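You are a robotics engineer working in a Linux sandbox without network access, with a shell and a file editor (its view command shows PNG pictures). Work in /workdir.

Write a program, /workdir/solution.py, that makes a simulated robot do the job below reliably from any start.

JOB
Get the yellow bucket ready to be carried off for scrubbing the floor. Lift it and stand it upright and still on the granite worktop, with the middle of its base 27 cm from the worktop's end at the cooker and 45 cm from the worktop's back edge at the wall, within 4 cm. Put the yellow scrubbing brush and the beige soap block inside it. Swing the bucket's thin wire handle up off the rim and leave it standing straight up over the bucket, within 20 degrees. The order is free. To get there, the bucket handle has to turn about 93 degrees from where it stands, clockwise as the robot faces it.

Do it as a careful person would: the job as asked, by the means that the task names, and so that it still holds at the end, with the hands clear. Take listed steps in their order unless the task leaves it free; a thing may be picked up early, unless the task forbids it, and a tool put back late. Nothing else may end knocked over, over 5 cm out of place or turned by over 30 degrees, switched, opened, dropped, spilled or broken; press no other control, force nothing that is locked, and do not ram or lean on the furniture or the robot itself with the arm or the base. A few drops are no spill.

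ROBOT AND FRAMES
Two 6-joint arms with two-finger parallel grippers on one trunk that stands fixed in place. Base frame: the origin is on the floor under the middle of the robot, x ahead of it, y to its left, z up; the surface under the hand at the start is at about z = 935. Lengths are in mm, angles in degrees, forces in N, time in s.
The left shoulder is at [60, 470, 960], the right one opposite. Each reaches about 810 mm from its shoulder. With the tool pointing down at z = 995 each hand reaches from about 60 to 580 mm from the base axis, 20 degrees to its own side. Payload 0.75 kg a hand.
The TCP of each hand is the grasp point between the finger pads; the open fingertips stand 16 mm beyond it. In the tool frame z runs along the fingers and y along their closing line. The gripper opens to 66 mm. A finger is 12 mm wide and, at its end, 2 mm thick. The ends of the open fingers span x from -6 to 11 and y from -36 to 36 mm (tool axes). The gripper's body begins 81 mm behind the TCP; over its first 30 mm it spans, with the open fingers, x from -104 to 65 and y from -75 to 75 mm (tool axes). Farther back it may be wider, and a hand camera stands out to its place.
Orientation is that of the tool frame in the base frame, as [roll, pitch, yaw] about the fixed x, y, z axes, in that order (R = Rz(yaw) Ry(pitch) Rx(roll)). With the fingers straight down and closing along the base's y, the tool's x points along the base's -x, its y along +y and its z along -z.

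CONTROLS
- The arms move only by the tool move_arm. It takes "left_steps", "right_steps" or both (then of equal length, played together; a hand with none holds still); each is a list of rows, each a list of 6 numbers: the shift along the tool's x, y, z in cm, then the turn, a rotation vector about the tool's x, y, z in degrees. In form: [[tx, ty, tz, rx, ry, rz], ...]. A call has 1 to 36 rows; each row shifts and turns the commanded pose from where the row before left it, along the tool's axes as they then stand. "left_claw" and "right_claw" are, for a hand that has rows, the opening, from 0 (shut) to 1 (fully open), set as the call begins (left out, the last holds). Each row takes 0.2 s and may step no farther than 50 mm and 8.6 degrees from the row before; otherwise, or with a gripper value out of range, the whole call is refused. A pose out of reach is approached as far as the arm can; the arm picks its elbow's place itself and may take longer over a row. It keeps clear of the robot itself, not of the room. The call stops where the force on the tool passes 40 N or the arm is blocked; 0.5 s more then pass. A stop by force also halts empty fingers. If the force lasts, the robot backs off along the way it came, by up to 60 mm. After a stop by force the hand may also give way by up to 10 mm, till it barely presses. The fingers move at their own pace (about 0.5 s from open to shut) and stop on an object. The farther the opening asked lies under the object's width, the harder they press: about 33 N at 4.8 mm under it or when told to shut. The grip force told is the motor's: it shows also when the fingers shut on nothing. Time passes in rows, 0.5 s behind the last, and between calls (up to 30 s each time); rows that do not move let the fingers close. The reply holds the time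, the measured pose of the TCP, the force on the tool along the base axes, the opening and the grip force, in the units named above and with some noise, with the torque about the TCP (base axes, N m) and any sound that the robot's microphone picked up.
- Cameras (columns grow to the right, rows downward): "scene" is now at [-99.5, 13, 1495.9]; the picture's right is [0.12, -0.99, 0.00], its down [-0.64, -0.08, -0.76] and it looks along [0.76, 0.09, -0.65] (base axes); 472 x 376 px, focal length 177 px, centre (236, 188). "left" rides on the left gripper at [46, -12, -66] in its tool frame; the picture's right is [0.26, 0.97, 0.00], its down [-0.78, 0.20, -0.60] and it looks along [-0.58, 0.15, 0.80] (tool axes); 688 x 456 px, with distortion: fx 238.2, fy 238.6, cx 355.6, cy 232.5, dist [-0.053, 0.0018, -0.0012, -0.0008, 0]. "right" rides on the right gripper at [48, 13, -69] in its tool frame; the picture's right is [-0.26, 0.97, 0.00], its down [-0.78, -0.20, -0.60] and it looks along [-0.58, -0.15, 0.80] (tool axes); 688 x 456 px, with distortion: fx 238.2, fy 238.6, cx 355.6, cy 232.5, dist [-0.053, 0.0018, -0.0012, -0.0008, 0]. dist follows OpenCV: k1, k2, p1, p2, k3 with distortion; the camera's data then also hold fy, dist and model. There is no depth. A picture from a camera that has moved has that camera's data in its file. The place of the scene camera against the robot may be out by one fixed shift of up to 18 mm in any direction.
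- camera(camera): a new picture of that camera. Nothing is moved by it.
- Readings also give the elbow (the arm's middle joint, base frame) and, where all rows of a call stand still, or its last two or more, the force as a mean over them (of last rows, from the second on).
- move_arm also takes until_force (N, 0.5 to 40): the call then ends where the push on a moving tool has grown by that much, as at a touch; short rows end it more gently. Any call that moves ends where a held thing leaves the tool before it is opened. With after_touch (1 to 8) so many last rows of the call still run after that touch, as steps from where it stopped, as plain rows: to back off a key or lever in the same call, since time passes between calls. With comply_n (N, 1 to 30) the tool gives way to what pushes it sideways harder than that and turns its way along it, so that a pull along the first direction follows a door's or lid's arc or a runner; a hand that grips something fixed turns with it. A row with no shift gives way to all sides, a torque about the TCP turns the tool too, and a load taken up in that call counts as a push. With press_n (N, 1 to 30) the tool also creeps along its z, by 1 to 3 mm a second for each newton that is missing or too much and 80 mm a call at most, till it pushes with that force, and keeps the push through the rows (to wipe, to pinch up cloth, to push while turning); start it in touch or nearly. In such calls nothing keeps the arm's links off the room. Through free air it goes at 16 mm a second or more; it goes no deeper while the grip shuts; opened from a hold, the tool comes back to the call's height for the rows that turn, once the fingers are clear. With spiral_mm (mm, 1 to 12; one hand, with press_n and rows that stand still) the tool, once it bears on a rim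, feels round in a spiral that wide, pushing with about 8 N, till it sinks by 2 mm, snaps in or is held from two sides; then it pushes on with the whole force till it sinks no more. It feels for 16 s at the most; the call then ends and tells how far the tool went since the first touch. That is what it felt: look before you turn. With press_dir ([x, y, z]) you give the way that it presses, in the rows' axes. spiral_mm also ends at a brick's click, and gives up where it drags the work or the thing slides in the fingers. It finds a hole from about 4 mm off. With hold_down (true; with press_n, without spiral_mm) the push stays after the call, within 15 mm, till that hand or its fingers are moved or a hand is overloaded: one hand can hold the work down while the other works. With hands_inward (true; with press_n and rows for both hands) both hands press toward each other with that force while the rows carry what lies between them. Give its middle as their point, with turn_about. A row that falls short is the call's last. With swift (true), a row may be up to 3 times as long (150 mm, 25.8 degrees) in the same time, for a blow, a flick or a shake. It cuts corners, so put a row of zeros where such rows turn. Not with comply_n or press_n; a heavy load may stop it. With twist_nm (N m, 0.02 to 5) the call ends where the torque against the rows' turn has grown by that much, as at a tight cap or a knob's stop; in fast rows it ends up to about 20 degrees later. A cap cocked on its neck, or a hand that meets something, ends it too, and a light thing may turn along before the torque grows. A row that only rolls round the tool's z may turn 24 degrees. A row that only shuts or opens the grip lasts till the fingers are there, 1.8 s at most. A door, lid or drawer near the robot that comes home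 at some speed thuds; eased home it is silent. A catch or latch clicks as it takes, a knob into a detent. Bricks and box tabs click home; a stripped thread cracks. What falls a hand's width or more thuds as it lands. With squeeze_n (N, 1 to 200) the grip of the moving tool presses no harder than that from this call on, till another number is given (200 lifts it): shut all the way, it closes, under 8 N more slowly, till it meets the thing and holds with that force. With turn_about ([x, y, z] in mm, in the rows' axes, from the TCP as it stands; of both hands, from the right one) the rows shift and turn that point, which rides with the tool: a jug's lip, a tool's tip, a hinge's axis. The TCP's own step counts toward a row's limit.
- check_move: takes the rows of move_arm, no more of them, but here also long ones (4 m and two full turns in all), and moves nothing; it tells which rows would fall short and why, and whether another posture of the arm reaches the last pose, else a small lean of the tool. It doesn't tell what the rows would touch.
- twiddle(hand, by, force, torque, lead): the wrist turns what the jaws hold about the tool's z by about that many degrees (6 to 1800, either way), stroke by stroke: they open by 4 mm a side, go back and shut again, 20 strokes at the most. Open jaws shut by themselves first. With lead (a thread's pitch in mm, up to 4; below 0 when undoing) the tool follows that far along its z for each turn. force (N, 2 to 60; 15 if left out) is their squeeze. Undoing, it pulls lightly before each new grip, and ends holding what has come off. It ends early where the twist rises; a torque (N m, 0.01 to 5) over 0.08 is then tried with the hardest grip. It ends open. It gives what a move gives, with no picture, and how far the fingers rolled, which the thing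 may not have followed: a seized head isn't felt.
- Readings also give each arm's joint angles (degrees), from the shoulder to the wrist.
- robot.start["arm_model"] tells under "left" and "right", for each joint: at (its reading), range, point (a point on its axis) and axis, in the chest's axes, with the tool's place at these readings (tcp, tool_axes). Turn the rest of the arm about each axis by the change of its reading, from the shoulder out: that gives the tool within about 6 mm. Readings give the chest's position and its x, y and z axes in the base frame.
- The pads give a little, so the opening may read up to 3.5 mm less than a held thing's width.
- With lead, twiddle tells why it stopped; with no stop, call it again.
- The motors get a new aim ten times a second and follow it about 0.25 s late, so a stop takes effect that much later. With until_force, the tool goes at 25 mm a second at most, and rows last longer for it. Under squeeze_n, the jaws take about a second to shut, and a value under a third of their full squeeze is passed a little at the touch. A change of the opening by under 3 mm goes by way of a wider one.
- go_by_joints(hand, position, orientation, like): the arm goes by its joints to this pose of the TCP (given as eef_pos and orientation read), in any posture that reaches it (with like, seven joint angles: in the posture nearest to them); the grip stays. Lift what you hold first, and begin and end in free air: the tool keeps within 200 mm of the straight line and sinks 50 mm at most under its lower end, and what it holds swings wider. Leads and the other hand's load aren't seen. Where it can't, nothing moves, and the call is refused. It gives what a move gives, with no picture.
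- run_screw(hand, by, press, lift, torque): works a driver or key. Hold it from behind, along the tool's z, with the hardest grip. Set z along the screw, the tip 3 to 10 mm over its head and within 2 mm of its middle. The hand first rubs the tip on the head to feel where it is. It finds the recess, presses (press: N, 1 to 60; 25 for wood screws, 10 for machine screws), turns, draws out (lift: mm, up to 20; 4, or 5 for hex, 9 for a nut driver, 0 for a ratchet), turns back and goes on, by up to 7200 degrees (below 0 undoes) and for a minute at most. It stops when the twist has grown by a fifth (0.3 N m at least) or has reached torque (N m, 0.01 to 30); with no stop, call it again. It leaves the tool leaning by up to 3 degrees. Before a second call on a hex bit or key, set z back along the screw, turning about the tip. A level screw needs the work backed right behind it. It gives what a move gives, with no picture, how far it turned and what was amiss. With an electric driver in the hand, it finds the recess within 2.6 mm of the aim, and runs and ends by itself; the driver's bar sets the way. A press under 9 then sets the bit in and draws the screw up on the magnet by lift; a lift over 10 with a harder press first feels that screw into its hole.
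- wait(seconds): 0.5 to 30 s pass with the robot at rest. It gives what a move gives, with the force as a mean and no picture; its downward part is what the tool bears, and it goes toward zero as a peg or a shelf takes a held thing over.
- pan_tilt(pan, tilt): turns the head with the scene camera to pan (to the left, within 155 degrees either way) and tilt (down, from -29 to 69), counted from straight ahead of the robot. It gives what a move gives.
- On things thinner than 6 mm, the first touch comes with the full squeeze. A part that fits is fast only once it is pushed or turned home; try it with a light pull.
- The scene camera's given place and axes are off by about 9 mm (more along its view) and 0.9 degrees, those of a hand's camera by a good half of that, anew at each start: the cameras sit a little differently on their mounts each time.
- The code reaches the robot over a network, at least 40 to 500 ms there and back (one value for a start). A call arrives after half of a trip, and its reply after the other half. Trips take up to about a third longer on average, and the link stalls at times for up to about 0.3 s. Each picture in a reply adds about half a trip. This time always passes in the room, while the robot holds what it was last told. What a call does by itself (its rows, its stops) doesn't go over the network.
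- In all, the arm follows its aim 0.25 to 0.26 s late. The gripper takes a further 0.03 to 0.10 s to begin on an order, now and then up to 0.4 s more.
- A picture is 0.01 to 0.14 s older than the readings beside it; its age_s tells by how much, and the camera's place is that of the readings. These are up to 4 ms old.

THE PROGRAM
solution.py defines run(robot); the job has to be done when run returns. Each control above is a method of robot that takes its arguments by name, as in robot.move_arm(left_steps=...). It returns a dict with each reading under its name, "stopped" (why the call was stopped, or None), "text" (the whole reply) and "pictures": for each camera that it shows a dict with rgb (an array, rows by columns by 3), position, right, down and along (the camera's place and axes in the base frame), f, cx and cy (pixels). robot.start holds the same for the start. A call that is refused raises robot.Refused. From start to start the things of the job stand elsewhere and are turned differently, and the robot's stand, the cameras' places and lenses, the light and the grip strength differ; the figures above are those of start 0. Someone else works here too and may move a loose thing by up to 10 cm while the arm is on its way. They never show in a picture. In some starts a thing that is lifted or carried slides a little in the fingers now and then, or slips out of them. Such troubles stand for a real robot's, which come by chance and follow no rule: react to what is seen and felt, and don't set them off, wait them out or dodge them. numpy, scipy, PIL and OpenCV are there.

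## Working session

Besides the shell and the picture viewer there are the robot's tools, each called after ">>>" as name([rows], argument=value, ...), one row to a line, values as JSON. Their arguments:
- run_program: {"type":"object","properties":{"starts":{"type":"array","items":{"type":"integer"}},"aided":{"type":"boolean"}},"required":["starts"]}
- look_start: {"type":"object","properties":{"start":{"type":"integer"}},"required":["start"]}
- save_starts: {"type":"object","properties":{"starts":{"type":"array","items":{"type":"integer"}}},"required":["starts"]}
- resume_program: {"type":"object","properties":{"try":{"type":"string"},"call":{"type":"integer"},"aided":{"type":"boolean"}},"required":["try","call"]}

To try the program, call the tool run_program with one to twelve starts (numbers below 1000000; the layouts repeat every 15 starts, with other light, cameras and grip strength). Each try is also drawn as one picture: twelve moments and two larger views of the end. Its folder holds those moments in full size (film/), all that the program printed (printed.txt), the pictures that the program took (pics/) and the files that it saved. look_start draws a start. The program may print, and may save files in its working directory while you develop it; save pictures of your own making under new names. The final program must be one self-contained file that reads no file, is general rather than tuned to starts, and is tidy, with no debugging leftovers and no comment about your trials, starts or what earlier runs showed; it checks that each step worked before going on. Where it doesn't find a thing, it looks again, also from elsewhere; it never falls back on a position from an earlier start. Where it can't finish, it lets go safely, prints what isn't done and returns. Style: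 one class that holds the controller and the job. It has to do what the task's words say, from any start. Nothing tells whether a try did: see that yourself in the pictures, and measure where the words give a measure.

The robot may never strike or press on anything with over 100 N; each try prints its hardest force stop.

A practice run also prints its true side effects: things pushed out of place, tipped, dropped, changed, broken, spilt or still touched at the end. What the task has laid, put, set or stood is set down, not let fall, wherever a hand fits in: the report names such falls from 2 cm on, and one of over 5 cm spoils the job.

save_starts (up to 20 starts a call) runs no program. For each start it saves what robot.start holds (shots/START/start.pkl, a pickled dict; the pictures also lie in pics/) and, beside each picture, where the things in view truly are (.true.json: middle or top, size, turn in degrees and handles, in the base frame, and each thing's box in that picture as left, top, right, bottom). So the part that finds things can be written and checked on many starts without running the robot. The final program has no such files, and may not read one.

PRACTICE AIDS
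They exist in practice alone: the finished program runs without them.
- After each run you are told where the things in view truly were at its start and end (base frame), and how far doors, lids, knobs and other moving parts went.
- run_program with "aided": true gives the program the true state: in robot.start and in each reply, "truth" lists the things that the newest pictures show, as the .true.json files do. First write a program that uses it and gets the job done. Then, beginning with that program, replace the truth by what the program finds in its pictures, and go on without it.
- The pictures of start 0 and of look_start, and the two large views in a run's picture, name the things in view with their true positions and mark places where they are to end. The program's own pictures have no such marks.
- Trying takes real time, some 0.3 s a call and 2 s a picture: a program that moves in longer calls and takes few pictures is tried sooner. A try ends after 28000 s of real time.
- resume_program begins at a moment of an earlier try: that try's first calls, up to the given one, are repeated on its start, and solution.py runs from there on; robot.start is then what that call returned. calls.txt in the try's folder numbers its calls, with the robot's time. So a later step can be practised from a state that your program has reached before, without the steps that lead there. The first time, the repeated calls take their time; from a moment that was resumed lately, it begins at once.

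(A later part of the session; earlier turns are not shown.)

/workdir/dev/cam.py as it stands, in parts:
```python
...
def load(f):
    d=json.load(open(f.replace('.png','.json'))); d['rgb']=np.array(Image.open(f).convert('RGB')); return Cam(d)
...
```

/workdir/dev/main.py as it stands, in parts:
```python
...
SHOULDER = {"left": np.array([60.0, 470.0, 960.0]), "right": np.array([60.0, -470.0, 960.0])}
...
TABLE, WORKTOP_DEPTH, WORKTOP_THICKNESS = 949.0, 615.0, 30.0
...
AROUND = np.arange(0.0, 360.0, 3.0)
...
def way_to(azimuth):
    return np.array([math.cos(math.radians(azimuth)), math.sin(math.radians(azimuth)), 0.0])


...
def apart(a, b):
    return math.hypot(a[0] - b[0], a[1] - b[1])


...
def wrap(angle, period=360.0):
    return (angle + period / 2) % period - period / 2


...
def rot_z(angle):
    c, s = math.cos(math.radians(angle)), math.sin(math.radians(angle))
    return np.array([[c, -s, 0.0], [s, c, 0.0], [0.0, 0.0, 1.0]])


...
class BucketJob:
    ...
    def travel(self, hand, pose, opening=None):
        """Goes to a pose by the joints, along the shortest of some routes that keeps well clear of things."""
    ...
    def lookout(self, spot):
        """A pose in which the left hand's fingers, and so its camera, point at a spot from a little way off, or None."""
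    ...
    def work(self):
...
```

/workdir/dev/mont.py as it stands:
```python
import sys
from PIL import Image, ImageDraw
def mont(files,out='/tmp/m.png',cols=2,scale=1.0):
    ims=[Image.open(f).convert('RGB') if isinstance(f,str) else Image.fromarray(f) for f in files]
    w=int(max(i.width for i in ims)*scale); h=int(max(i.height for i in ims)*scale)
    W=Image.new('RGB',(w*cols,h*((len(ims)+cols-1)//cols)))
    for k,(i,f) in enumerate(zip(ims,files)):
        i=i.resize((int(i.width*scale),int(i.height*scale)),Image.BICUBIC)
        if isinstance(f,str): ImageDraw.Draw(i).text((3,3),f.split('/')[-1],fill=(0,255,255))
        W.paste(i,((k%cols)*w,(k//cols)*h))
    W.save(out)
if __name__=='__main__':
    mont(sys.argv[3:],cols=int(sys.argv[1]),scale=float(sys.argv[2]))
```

```bash
cd /workdir/dev; cp main.py main_v6.py; nproc; python - <<'E'
import json,glob
for i in range(15):
    T={t['name']:t for t in json.load(open(f'../shots/{i}/pics/000_scene.true.json'))} if glob.glob(f'../shots/{i}/pics/000_scene.true.json') else None
    if T is None: print(glob.glob(f'../shots/{i}/*'),glob.glob(f'../shots/{i}/pics/*')); break
    w=T['far worktop']; c=w.get('top') or w.get('centre')
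    f=lambda n:(round(T[n]['centre'][0]-c[0]+175),round(T[n]['centre'][1]-c[1]+390)) if n in T else None
    print(i,c[:2],f('bucket'),f('soap block'),f('scrubbing brush'))
E
```

```text
2Traceback (most recent call last):
  File "<stdin>", line 3, in <module>
TypeError: string indices must be integers, not 'str'
```

```bash
cd /workdir/dev; python - <<'E'
import json,glob
for i in range(15):
    d=json.load(open(f'../shots/{i}/pics/000_scene.true.json'))
    if i==0: print(d.keys())
    L=[v for v in d.values() if isinstance(v,list)][0]
    T={t['name']:t for t in L}
    w=T.get('far worktop'); 
    if w is None: print(i,'no worktop'); continue
    c=w.get('top') or w.get('centre')
    f=lambda n:(round(T[n]['centre'][0]-c[0]+175),round(T[n]['centre'][1]-c[1]+390)) if n in T else None
    print(i,c[:2],f('bucket'),f('soap block'),f('scrubbing brush'))
E
```

```text
dict_keys(['time_s', 'things'])
0 [510.0, 170.0] (135, 80) (104, 564) (240, 507)
1 [460.0, 170.0] (258, 136) (100, 475) (258, 530)
2 [510.0, 170.0] (188, 175) (51, 575) (244, 509)
3 [510.0, 170.0] (144, 98) (38, 485) (192, 550)
4 [510.0, 170.0] (168, 122) (148, 488) (317, 556)
5 [510.0, 170.0] (152, 173) (71, 482) (213, 630)
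6 [460.0, 120.0] (217, 134) (134, 589) (286, 580)
7 [460.0, 220.0] (96, 135) (29, 503) (220, 632)
8 [510.0, 170.0] (155, 158) (94, 518) (296, 592)
9 [510.0, 170.0] (129, 140) (106, 515) (325, 537)
10 [460.0, 170.0] (194, 165) (86, 479) (322, 611)
11 [460.0, 120.0] (225, 194) (238, 576) (243, 461)
12 [460.0, 220.0] (191, 92) (46, 556) (235, 579)
13 [460.0, 170.0] (194, 106) (50, 553) (206, 583)
14 [510.0, 220.0] (145, 101) (57, 479) (195, 494)
```

```bash
cd /workdir/dev; cat > sim.py <<'E'
exec(open('dv2.py').read())
import io, contextlib, collections
START=pickle.load(open('../shots/0/start.pkl','rb'))
class R:
    start=START
    class Refused(Exception): pass
class J(BucketJob):
    def setup(s,seed):
        g=s.g=np.random.default_rng(seed); U=g.uniform
        s.corner=np.array([g.choice([285.,335.]),g.choice([-270.,-220.,-170.]),TABLE]); c=s.corner
        s.T={'bucket':np.r_[c+[U(95,260),U(80,195),0],U(-180,180),0,0]}
        while True:
            a=np.r_[c+[U(29,240),U(470,590),0],U(-180,180),0,0]; b=np.r_[c+[U(190,330),U(460,635),0],U(-180,180),0,0]
            if s.clear(a,b): break
        s.T['soap'],s.T['brush']=a,b
        s.truetilt={h:g.normal(0,3,2).clip(-7,7) for h in SHOULDER}; s.off=np.r_[g.normal(0,10,2),0]
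        s.victim=g.choice(['bucket','soap','brush','none']); s.when=g.integers(0,3) if s.victim=='bucket' else 0
        s.log=[]; s.w=66; s.mingap=99; s.nstep=0
    def clear(s,a,b):
        pts=lambda x,l:np.array([x[:3]+way_to(x[3])*t for t in np.linspace(-l,l,7)])
        return np.linalg.norm(pts(a,20)[:,None]-pts(b,55),axis=2).min()>75
    def look(s,c): pass
    def play(s,hand,aims,opening=None,**k): s.told[hand]=aims[-1]
    def settle(s,*a): pass
    def pose(s,hand): return s.meant[hand] if hasattr(s,"meant") else BucketJob.pose(s,hand)
    def seen(s,n): return s.T[n]+np.r_[s.off+s.head_shift,0,0,0]
    def find_bucket(s,v): return s.seen('bucket')[:3]
    def vote(s,w): s.votes=-(wrap(AROUND-s.T['bucket'][3])/w)**2
    def take_in(s,v):
        s.surveyed=s.find_bucket(v); s.vote(8); s.bucket.x=np.r_[s.surveyed,s.T['bucket'][3],0,0]
        c=s.corner+s.off+s.head_shift; s.front,s.goal=c[0],c+[165,270,0]
        for t in s.outside:
            if t is not s.held: t.x=s.seen(t.name)
    def disturb(s,thing):
        if thing.name==s.victim:
            s.when-=1
            if s.when==-1:
                for _ in range(50):
                    x=s.T[thing.name].copy(); x[:3]+=way_to(s.g.uniform(0,360))*s.g.uniform(60,100); r=x[:3]-s.corner
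                    m=85 if thing is s.bucket else 45
                    oth={**s.T,thing.name:x}; out=[t.name for t in s.outside]
                    if r[0]>m and r[1]>m and r[1]<680 and all(apart(oth['bucket'],oth[n])>(165 if n=='brush' else 135) for n in out) and (len(out)<2 or s.clear(oth['soap'],oth['brush'])):
                        s.T[thing.name]=x; s.log.append(f'MOVED {thing.name}'); return
    def look_closer(s,hand,thing,all_round=False):
        before=thing.x; thing.x=s.T[thing.name].copy(); s.tilt[hand]=s.truetilt[hand]+s.g.normal(0,.6,2)
        if thing is s.bucket: s.vote(4); s.mismatch=thing.x[:3]-s.surveyed
        return apart(before,thing.x)
    def close_in(s,hand,thing,*a): s.disturb(thing); BucketJob.close_in(s,hand,thing,*a)
    def seek(s,thing):
        p=s.lookout(thing.x[:2])
        if p is None: s.log.append('no lookout')
        else: s.travel('left',p)
        s.look_closer('left',thing)
    def pinch(s,hand,force=0): s.w=s.want; return s.w
    def release(s,*a): s.w=66
    def opening(s,hand): return s.w
    def fit_grip(s): return s.bucket.x
    def carry(s,hand,way,plumb=False):
        BucketJob.carry(s,hand,way,plumb); d=way[-1][1]@way[0][1].T; turn=math.degrees(math.atan2(d[1,0],d[0,0]))
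        b=s.T['bucket']; b[:2]=(way[-1][0]+rot_z(turn)@(b[:3]-way[0][0]))[:2]; b[3]+=turn; s.log.append(hand[0].upper() if not plumb else 'haul')
        for t in s.outside:
            if apart(b,s.T[t.name])<130: s.log.append('BUMP')
    def carry_by_rim(s): s.want=4.4; BucketJob.carry_by_rim(s)
    def stow(s,t): s.want=t.width-2; BucketJob.stow(s,t); s.log.append(t.name)
    def finish(s): s.want=12; BucketJob.finish(s)
    def take_step(s):
        s.nstep+=1
        try: BucketJob.take_step(s)
        except Trouble as t: s.log.append(f'<{t}>'); raise
for _n in ('plan_pick','plan_way_in','plan_swing'):
    def _w(n):
        def f(s,*a):
            try: return getattr(BucketJob,n)(s,*a)
            except Awkward: s.log.append('AWK'+n[4:]); raise
        return f
    setattr(J,_n,_w(_n))
def one(seed):
    j=J(R()); j.setup(seed); T0={k:(v[:4]-np.r_[0,0,949,0])[[0,1,3]].round() for k,v in j.T.items()}; o=io.StringIO()
    with contextlib.redirect_stdout(o): j.work()
    ok='stands ready' in o.getvalue()
    log=[f"{k}x{n}" if (n:=len(list(g)))>1 else k for k,g in itertools.groupby(j.log)]
    return seed,ok,j.nstep,' '.join(log)[:330],j.corner[:2],T0,{k:v[[0,1,3]].round() for k,v in j.T.items()},j.truetilt
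if __name__=='__main__' and len(sys.argv)>2:
    from multiprocessing import Pool
    seeds=range(int(sys.argv[1]),int(sys.argv[2])) if sys.argv[1]!='s' else [int(a) for a in sys.argv[2:]]
    res=Pool(2).map(one,seeds,1)
    print('ok',sum(r[1] for r in res),'of',len(res),'steps',sorted(collections.Counter(r[2] for r in res).items()))
    for r in res:
        if not r[1] or r[2]>8 or 'BUMP' in r[3] or sys.argv[1]=='s': print(r[0],r[1],r[2],r[3],'\n     ',r[4],' '.join(f"{k}{v}" for k,v in r[6].items()),r[7]['left'])
E
export OMP_NUM_THREADS=1 OPENBLAS_NUM_THREADS=1; time python sim.py 0 60
```

```text
ok 55 of 60 steps [(4, 15), (5, 25), (6, 10), (7, 4), (8, 1), (24, 5)]
13 False 24 <no hand can carry the bucket by its rim>x24 
      [ 335. -170.] bucket[571.   3. -86.] soap[380. 414.  41.] brush[525. 449. 175.] [ 1.3 -1.1]
20 False 24 R <the left hand cannot reach there>x23 
      [ 335. -270.] bucket[435.  25.  98.] soap[ 450.  209. -144.] brush[663. 311. -18.] [-0.2  0.4]
28 False 24 <no hand can carry the bucket by its rim>x24 
      [ 335. -170.] bucket[ 576.   -2. -168.] soap[375. 340. 135.] brush[658. 383. 103.] [ 3. -1.]
29 False 24 R L <the left hand cannot reach there>x22 
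      [ 335. -270.] bucket[435.  25.  85.] soap[391. 202. -38.] brush[578. 194. -94.] [-1.1 -2.6]
59 False 24 MOVED bucket <the bucket has been moved> <no hand can carry the bucket by its rim>x23 
      [ 335. -220.] bucket[623. -80. -44.] soap[ 403.  269. -178.] brush[661. 258. 156.] [3.  1.7]
real	1m3.664s
user	2m1.153s
sys	0m0.198s
```

```bash
cd /workdir/dev && wc -l main.py && sed -n 1,420p main.py
```

```text
1211 main.py
"""Puts the soap and the brush in the bucket, raises its handle and stands it at its place on the worktop.

The empty bucket is first carried by its rim to where the left hand can reach its floor, with the handle
turned towards that hand. It is loaded there, the handle is swung up, and it is carried to its place by it.
Lengths are in mm and angles in degrees; a pose is a position and a matrix of tool axes.
"""
import contextlib
import itertools
import math
from types import SimpleNamespace

import cv2
import numpy as np
from scipy.spatial.transform import Rotation

UP = np.array([0.0, 0.0, 1.0])
SHOULDER = {"left": np.array([60.0, 470.0, 960.0]), "right": np.array([60.0, -470.0, 960.0])}
UPPER_ARM, FOREARM, HAND, ELBOW_KINK = 305.9, 300.0, 199.7, 11.31
FINGERTIP, FULLY_OPEN = 16.0, 66.0

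TABLE, WORKTOP_DEPTH, WORKTOP_THICKNESS = 949.0, 615.0, 30.0
FROM_END, FROM_BACK, PLACE_TOLERANCE = 270.0, 450.0, 40.0

FLOOR, PIVOT, RIM = 3.0, 196.0, 212.0
HANDLE_RADIUS, GRIP_RADIUS = 117.0, 7.0
HANDLE_AT_REST, HANDLE_HOOKED, HANDLE_PINCHED = 93.0, 58.0, 45.0
AROUND = np.arange(0.0, 360.0, 3.0)
LIFT, DROOP, SPRING_BACK = 35.0, 8.0, 5.0
GENTLY, FIRMLY = 4.0, 200.0
HEAD_TURNS = [(0.0, 40.0), (18.0, 45.0), (-15.0, 35.0), (5.0, 30.0)]
MOST_STEPS = 24


class Trouble(Exception):
    """A step did not work out; the job looks again and goes on from what it sees."""


class Awkward(Trouble):
    """A step cannot be done while the bucket stands as it does."""


# Geometry

def unit(v):
    return np.asarray(v, float) / np.linalg.norm(v)


def way_to(azimuth):
    return np.array([math.cos(math.radians(azimuth)), math.sin(math.radians(azimuth)), 0.0])


def azimuth_of(v):
    return math.degrees(math.atan2(v[1], v[0]))


def apart(a, b):
    return math.hypot(a[0] - b[0], a[1] - b[1])


def at_height(place, height):
    return np.array([place[0], place[1], height])


def wrap(angle, period=360.0):
    return (angle + period / 2) % period - period / 2


def rot_y(angle):
    c, s = math.cos(math.radians(angle)), math.sin(math.radians(angle))
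    return np.array([[c, 0.0, s], [0.0, 1.0, 0.0], [-s, 0.0, c]])


def rot_z(angle):
    c, s = math.cos(math.radians(angle)), math.sin(math.radians(angle))
    return np.array([[c, -s, 0.0], [s, c, 0.0], [0.0, 0.0, 1.0]])


def rot_vector(degrees):
    return cv2.Rodrigues(np.radians(np.asarray(degrees, float)))[0]


def turn_of(matrix):
    return Rotation.from_matrix(matrix).as_rotvec(degrees=True)


def tool(heading, lean, sideways=0.0):
    """Tool axes with the fingers down, leaning towards a heading and to its left, and closing across it."""
    return rot_vector(way_to(heading) * sideways) @ rot_z(heading) @ rot_y(180.0 - lean)


def tool_from(fingers, closing):
    z = unit(fingers)
    y = unit(closing - z * (z @ closing))
    return np.column_stack([np.cross(y, z), y, z])


def backed(pose, distance):
    return pose[0] - distance * pose[1][:, 2], pose[1]


def raised(pose, height):
    return pose[0] + height * UP, pose[1]


def carried(pose, centre, shift, turn):
    """Where a pose gets to along with a thing that is shifted, and turned about its centre."""
    return centre + shift + rot_z(turn) @ (pose[0] - centre), rot_z(turn) @ pose[1]


def between(start, way, step, turn):
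    """The poses along straight lines from start through way, at most step mm and turn degrees apart."""
    poses, (p0, r0) = [], start
    for p1, r1 in way:
        swing = turn_of(r0.T @ r1)
        count = max(1, math.ceil(max(np.linalg.norm(p1 - p0) / step, np.linalg.norm(swing) / turn)))
        poses += [(p0 + (p1 - p0) * k / count, r0 @ rot_vector(swing * k / count)) for k in range(1, count + 1)]
        p0, r0 = p1, r1
    return poses


# The arm

def joints_for(hand, position, axes):
    """Waist, shoulder, elbow, forearm roll, wrist pitch and spin; the arm is stretched for a pose out of reach."""
    x, y, z = position - HAND * axes[:, 2] - SHOULDER[hand]
    span = min(max(math.sqrt(x * x + y * y + z * z), 50.0), UPPER_ARM + FOREARM - 0.01)
    waist = math.degrees(math.atan2(y, x))
    line = math.atan2(math.hypot(x, y), z)
    upper = math.degrees(line - math.acos((UPPER_ARM ** 2 + span ** 2 - FOREARM ** 2) / (2 * UPPER_ARM * span)))
    fore = math.degrees(line + math.acos((FOREARM ** 2 + span ** 2 - UPPER_ARM ** 2) / (2 * FOREARM * span)))
    m = (rot_z(waist) @ rot_y(fore)).T @ axes
    wrist = [math.atan2(m[1, 2], m[0, 2]), math.acos(max(-1.0, min(1.0, m[2, 2]))), math.atan2(m[2, 1], -m[2, 0])]
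    return np.array([waist, upper - ELBOW_KINK, fore - upper + ELBOW_KINK, *np.degrees(wrist)])


def pose_for(hand, q):
    upper, fore = rot_z(q[0]) @ rot_y(q[1] + ELBOW_KINK), rot_z(q[0]) @ rot_y(q[1] + q[2])
    axes = fore @ rot_z(q[3]) @ rot_y(q[4]) @ rot_z(q[5])
    return SHOULDER[hand] + UPPER_ARM * upper[:, 2] + FOREARM * fore[:, 2] + HAND * axes[:, 2], axes


def ease(hand, *poses):
    """How far, in degrees, a run of poses keeps from the joints' limits, the stretched arm and the straight wrist."""
    least, spin = 99.0, None
    for pose in poses:
        q = joints_for(hand, *pose)
        if spin is not None and abs(q[5] - spin) > 180.0:
            return -99.0
        spin = q[5]
        least = min(least, q[1] + 60.0, q[2] - 28.0, 165.0 - q[2], 100.0 - abs(q[3]), q[4] - 12.0, 119.0 - q[4], 165.0 - abs(spin))
    return least


def detours(hand, pose):
    """Joint angles by way of which the arm may leave or near a pose: above it, nearer the shoulder, or folded up."""
    q = joints_for(hand, *pose)
    inward = -way_to(q[0])
    shifts = (110.0 * UP, 240.0 * UP + 50.0 * inward, 20.0 * UP + 170.0 * inward, -110.0 * pose[1][:, 2])
    shifted = [(pose[0] + shift, pose[1]) for shift in shifts]
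    postures = ((5.0, 45.0, 0.0, 85.0), (-35.0, 115.0, 0.0, 80.0), (-35.0, 85.0, 0.0, 85.0))
    return ([joints_for(hand, *other) for other in shifted if ease(hand, other) > -2.0]
            + [np.r_[q[0], posture, q[5]] for posture in postures])


def hand_points(opening):
    """Points on the hand's outer edges in tool axes: fingers, body, camera and sensor block."""
    w = opening / 2
    chains = [[(6, w, 16), (25, w + 25, -45), (25, w + 42, -81), (30, 50, -115), (25, 25, -200)],
              [(-4, w, 16), (-22, w + 25, -45), (-22, w + 42, -81), (-30, 50, -115), (-25, 25, -200)],
              [(63, 0, -76), (63, 25, -76), (63, 25, -111), (30, 25, -150)],
              [(-30, 21, -81), (-104, 21, -88), (-104, 21, -135), (-30, 21, -150)]]
    half = np.vstack([np.linspace(a, b, 5) for chain in chains for a, b in zip(chain, chain[1:])])
    return np.vstack([half, half * [1, -1, 1]])


def arm_points(hand, pose, points):
    """Points given in tool axes, and the forearm's underside, in the base frame."""
    q = joints_for(hand, *pose)
    forearm = rot_z(q[0]) @ rot_y(q[1] + q[2])
    underside = np.linspace((24.0, 0.0, 0.0), (32.0, 0.0, -200.0), 12) @ forearm.T - HAND * pose[1][:, 2]
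    return np.vstack([points @ pose[1].T, underside]) + pose[0]


# Shapes of the things, as convex parts standing on z = 0

def ring(radius, height, count=48):
    angle = np.arange(count) * 2 * np.pi / count
    return np.column_stack([radius * np.cos(angle), radius * np.sin(angle), np.full(count, float(height))])


def prism(half_outline, low, high, bevel):
    """A plate, mirrored about the x axis, with its top and bottom edges bevelled."""
    full = np.vstack([half_outline, np.array(half_outline) * [1, -1]])
    small = full * (1.0 - bevel / np.abs(full).max(0))
    levels = ((small, low), (full, low + bevel), (full, high - bevel), (small, high))
    return np.vstack([np.insert(points, 2, z, axis=1) for points, z in levels])


def block_parts(length, width, height):
    x, y = length / 2, width / 2
    return [prism([(-x, y - 2.5), (-x + 2.5, y), (x - 2.5, y), (x, y - 2.5)], 0.0, height, 2.5)]


def brush_parts():
    """The plate and the loop to hold it by; the nose points along x."""
    plate = prism([(-80.5, 15), (-76.5, 21.5), (-70.5, 23.5), (41, 31.2), (57, 25.5), (78, 8), (81.5, 3)], 24.6, 37.4, 2.8)
    ball = np.vstack([ring(math.cos(a), math.sin(a), 8) for a in np.radians([-75, -35, 0, 35, 75])])
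    oval = ball[:, [0, 2, 1]] * [8, 13, 8]
    loop = [oval + [x, 0, z] for x, z in ((58.5, 35), (47.5, 66), (36, 76), (-53.5, 76), (-64, 68), (-63.5, 35))]
    return [plate] + [np.vstack(pair) for pair in zip(loop, loop[1:])]


def bristle_ends():
    return np.array([(-76, 22, 0), (-76, -22, 0), (41, 30, 0), (41, -30, 0), (76, 0, 0)], float)


def bucket_parts():
    """Wall and lip; the spout points along -x and the handle rests along +x."""
    spout = 6.8 * np.exp(-((np.arange(96) * 3.75 - 180.0) / 12.0) ** 2)
    lip = [ring(radius + spout, height, 96) for radius, height in ((108.4, 204.3), (108.4, 210), (106.4, 212))]
    return [np.vstack([ring(77.4, 0), ring(80.4, 4), ring(105, 205)]), np.vstack(lip)]


def grip_parts(angle):
    """The handle's white grip, on a bucket as above, with the handle at an angle from upright."""
    rings = np.vstack([ring(radius, end, 16) for radius, end in ((5.5, -30), (7, -28.5), (7, 28.5), (5.5, 30))])
    return [(rings[:, [0, 2, 1]] + HANDLE_RADIUS * UP) @ rot_y(angle).T + PIVOT * UP]


def finger_parts(opening, whole=False):
    """The two fingers in tool axes: their pointed halves, or with whole also their backs."""
    def section(x0, x1, y0, y1, z):
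        return np.array([[x, opening / 2 + y, z] for x in (x0, x1) for y in (y0, y1)], float)

    parts = [np.vstack([section(-3.4, 6.8, 0.3, 1.2, 16), section(-21.6, 18.9, 4.8, 23.3, -40)])]
    if whole:
        parts.append(np.vstack([section(-22, 23, 4, 27, -38), section(-26, 30, 4, 34, -46), section(-26, 30, 4, 42, -60)]))
    return parts + [part * [1, -1, 1] for part in parts]


def gap_in_bucket(centre, points):
    """How far points that are meant to be in or over the bucket keep from its wall and rim."""
    x, y, z = (points - centre[:3]).T
    return np.maximum(75.6 + 0.127 * np.minimum(z, RIM) - np.hypot(x, y), z - RIM).min()


def rim_pose(centre, side, lean, flip, droop=0.0):
    """Pinching the rim at an azimuth, the fingers lying in the wall and leaning along it, or making up for a droop."""
    wall = rot_z(side) @ rot_y(7.0 + droop)
    fingers = wall @ [0.0, math.sin(math.radians(lean)), -math.cos(math.radians(lean))]
    point = centre[:3] + (RIM - 4.0) * UP + 104.5 * way_to(side) + 14.0 * fingers
    return point, tool_from(fingers, flip * wall[:, 0])


def handle_pose(bucket, style, angle, depth=24.0, below=0.0):
    """The jaws round the handle's grip, which lies depth from their tips and below their middle.

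    The style is how far the fingers point aside, and which of them is the upper one."""
    (skew, flip), side = style, rot_z(bucket[3])
    grip = bucket[:3] + PIVOT * UP + HANDLE_RADIUS * side @ rot_y(angle)[:, 2]
    frame = side @ rot_y(np.interp(angle, [0.0, 45.0, 72.0], [80.0, 65.0, 50.0])) @ rot_vector([skew, 0.0, 0.0])
    fingers, upper = -frame[:, 2], -frame[:, 0]
    return grip + (depth - FINGERTIP) * fingers + below * upper, tool_from(fingers, flip * upper)


def hook_poses(bucket, style):
    """The lower finger gets under the resting handle's grip and lifts it clear of the rim."""
    on_pad = FULLY_OPEN / 2 - GRIP_RADIUS
    lifting = [handle_pose(bucket, style, angle, max(52.0 - angle / 1.8, 11.0), on_pad)
               for angle in np.linspace(HANDLE_AT_REST, HANDLE_HOOKED, 6)]
    return [handle_pose(bucket, style, HANDLE_AT_REST, 0.0, on_pad - 13.0)] + lifting


def arc_poses(bucket, style):
    """The jaws go with the handle's grip from where it leans towards them to where it stands, bearing on it a little."""
    return [handle_pose(bucket, style, HANDLE_PINCHED * (1.0 - share), 21.0, -2.0 * share) for share in np.linspace(0, 1, 7)]


# Pictures

def view_of(picture, by_hand):
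    u, _, vt = np.linalg.svd(np.column_stack([picture["right"], picture["down"], picture["along"]]))
    rgb, eye = np.asarray(picture["rgb"], np.float32), np.array(picture["position"], float)
    return SimpleNamespace(
        rgb=rgb, by_hand=by_hand, eye=eye, tcp=eye, axes=u @ vt, free=np.ones(rgb.shape[:2], np.float32),
        focal=np.array([picture["f"], picture.get("fy", picture["f"])]), centre=np.array([picture["cx"], picture["cy"]]),
        dist=np.array(picture.get("dist", np.zeros(5)), float))


def project(view, points):
    local = (np.asarray(points, float) - view.eye) @ view.axes
    depth = np.maximum(local[..., 2], 0.4 * np.linalg.norm(local[..., :2], axis=-1) + 1e-6)
    x, y = local[..., 0] / depth, local[..., 1] / depth
    k1, k2, p1, p2, k3 = view.dist
    r2 = x * x + y * y
    radial = 1 + r2 * (k1 + r2 * (k2 + r2 * k3))
    bent = [x * radial + 2 * p1 * x * y + p2 * (r2 + 2 * x * x), y * radial + p1 * (r2 + 2 * y * y) + 2 * p2 * x * y]
    return np.stack(bent, -1) * view.focal + view.centre


def sample(image, pixels):
    """The image's values at a grid of pixels; 0 beyond its borders."""
    pixels = np.asarray(pixels, np.float32)
    return cv2.remap(image, np.ascontiguousarray(pixels[..., 0]), np.ascontiguousarray(pixels[..., 1]), cv2.INTER_LINEAR)


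def covered(view, parts, margin):
    """The pixels that convex parts in front of the camera cover, widened by a margin."""
    mask = np.zeros(view.free.shape, np.uint8)
    for part in parts:
        sight = part - view.eye
        if np.any(sight @ view.axes[:, 2] > 0.37 * np.linalg.norm(sight, axis=1)):
            cv2.fillConvexPoly(mask, cv2.convexHull(project(view, part).round().astype(np.int32)), 1)
    return cv2.dilate(mask, np.ones((2 * margin + 1,) * 2))


def as_seen(view, parts, x):
    """Parts set at x[:3] and turned by x[3], as they look to a camera whose hand is tilted by x[4:6] unread."""
    turn, tilt = rot_z(x[3]), rot_vector([x[4], x[5], 0.0])
    return [(part @ turn.T + x[:3] - view.tcp) @ tilt + view.tcp for part in parts]


def granite_samples(view):
    x, y = np.meshgrid(np.arange(360.0, 680.0, 8), np.arange(-150.0, 560.0, 8))
    pixels = project(view, np.dstack([x, y, np.full_like(x, TABLE)]))
    colours = sample(cv2.GaussianBlur(view.rgb, (0, 0), 1.5), pixels).reshape(-1, 3)
    red, green, blue = colours.T
    return colours[(green > 60) & (blue > 0.6 * green) & (blue < 0.95 * green) & (red < 1.3 * green)]


def tint(view, granite):
    """Adds each pixel's brightness, redness and blueness, all 1 on the granite, and its warmth, 0 there."""
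    rgb = cv2.GaussianBlur(view.rgb, (0, 0), 0.6) / np.float32(granite) + 0.03
    view.light, view.red, view.blue = rgb[..., 1], rgb[..., 0] / rgb[..., 1], rgb[..., 2] / rgb[..., 1]
    view.warmth = view.light * (1.0 - view.blue) + 0.15 * (np.minimum(view.light, 1.0) - 1.0)


def all_of(*margins):
    """A score for each pixel: +1 where all margins are well above 0, -1 where one is well below."""
    return np.clip(np.minimum.reduce(margins), -1.0, 1.0)


def yellow_score(view):
    yellow = np.maximum((0.56 - view.blue) / 0.15, (view.warmth - 0.4) / 0.12)
    return all_of(yellow, (1.30 - 0.12 * view.blue - view.red) / 0.04, (view.light - 0.33) / 0.12)


def beige_score(view):
    return all_of((view.warmth - 0.12) / 0.06, (0.54 - view.warmth) / 0.06, (1.22 - view.red) / 0.04)


def granite_score(view):
    light, red, blue = (cv2.GaussianBlur(image, (0, 0), 0.7) for image in (view.light, view.red, view.blue))
    return all_of((0.06 - np.abs(red - 1.0)) / 0.03, (0.16 - np.abs(blue - 0.98)) / 0.08, (light - 0.4) / 0.15)


def white_score(view):
    return all_of((view.blue - 0.65) / 0.15, (view.light - 0.4) / 0.15)


def finger_score(view):
    return all_of((0.45 - cv2.medianBlur(view.light * np.maximum(view.red, 1.0), 3)) / 0.2)


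def outline(parts, eye, count):
    """Points on the silhouette of convex parts seen from eye: the two corners each lies between, and its share."""
    corners = np.vstack(parts) - eye
    along = unit((corners / np.linalg.norm(corners, axis=1)[:, None]).mean(0))
    local = corners @ tool_from(along, np.cross(along, [0.31, 0.77, 0.56]))
    flat = local[:, :2] / np.maximum(local[:, 2:], 1.0)
    firsts = np.cumsum([0] + [len(part) for part in parts])
    hulls = [a + cv2.convexHull(flat[a:b].astype(np.float32), returnPoints=False).ravel() for a, b in zip(firsts, firsts[1:])]
    sight = local / np.linalg.norm(local, axis=1)[:, None]
    runs = [np.r_[0, np.cumsum(np.linalg.norm(sight[np.roll(h, -1)] - sight[h], axis=1))] for h in hulls]
    gap = sum(run[-1] for run in runs) / count
    found = []
    for hull, run in zip(hulls, runs):
        at = np.interp(np.arange(gap / 2, run[-1], gap), run, np.arange(len(run)))
        a, b, share = hull[at.astype(int)], np.roll(hull, -1)[at.astype(int)], at % 1.0
        point = local[a] + (local[b] - local[a]) * share[:, None]
        point = point[:, :2] / np.maximum(point[:, 2:], 1.0)
        free = np.ones(len(a), bool)
        for other in hulls:
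            if other is not hull:
                edge, to = flat[np.roll(other, -1)] - flat[other], point[:, None] - flat[other]
                free &= (edge[:, 0] * to[..., 1] - edge[:, 1] * to[..., 0]).min(1) < 0
        found.append((a[free], b[free], share[free]))
    return [np.concatenate(column) for column in zip(*found)]


def find_edges(score, pixels, normals, reach, band):
    """Along each normal, the offset at which the score steps from +1 to -1 (else nan), and whether it is in view."""
    steps = np.arange(-reach - band, reach + band + 1.0)
    profile = sample(score, pixels[:, None] + normals[:, None] * steps[:, None])
    total = np.cumsum(np.insert(profile, 0, 0.0, axis=1), axis=1)
    at = np.arange(band, len(steps) - band)
    inside, outside = (total[:, at] - total[:, at - band]) / band, (total[:, at + 1 + band] - total[:, at + 1]) / band
    strength, is_edge = inside - outside, (inside > 0.35) & (outside < -0.35)
    best = np.argmax(strength * is_edge - 0.4 * np.abs(steps[at]) / reach, axis=1)
    row, inner = np.arange(len(pixels)), np.clip(best, 1, len(at) - 2)
    low, mid, high = strength[row, inner - 1], strength[row, inner], strength[row, inner + 1]
    offset = steps[at][inner] + np.clip((high - low) / np.maximum(2 * (2 * mid - low - high), 1e-3), -1, 1)
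    seen = (np.abs(profile[:, reach:reach + 2 * band + 1]) > 0.02).mean(1) > 0.8
    return np.where(is_edge[row, best], offset, np.nan), seen


def match_outline(view, score, parts, reach, count=300):
    a, b, share = outline(parts, view.eye, count)
    corners = np.vstack(parts)
    edge = corners[b] - corners[a]
    points = corners[a] + edge * share[:, None]
    pixels = project(view, points)
    along = project(view, points + 0.2 * edge / np.linalg.norm(edge, axis=1)[:, None]) - pixels
    normals = along[:, ::-1] * [1, -1] / np.maximum(np.linalg.norm(along, axis=1), 1e-9)[:, None]
    offset, seen = find_edges(score, pixels, normals, reach, 4 if view.by_hand else 2)
    return SimpleNamespace(a=a, b=b, share=share, pixels=pixels, normals=normals, offset=offset, seen=seen)


def fit_outline(view, score, parts_at, guess, spread, reaches):
    """Fits the numbers x of a model so that the silhouette of parts_at(x) lies on the score's edges.
```

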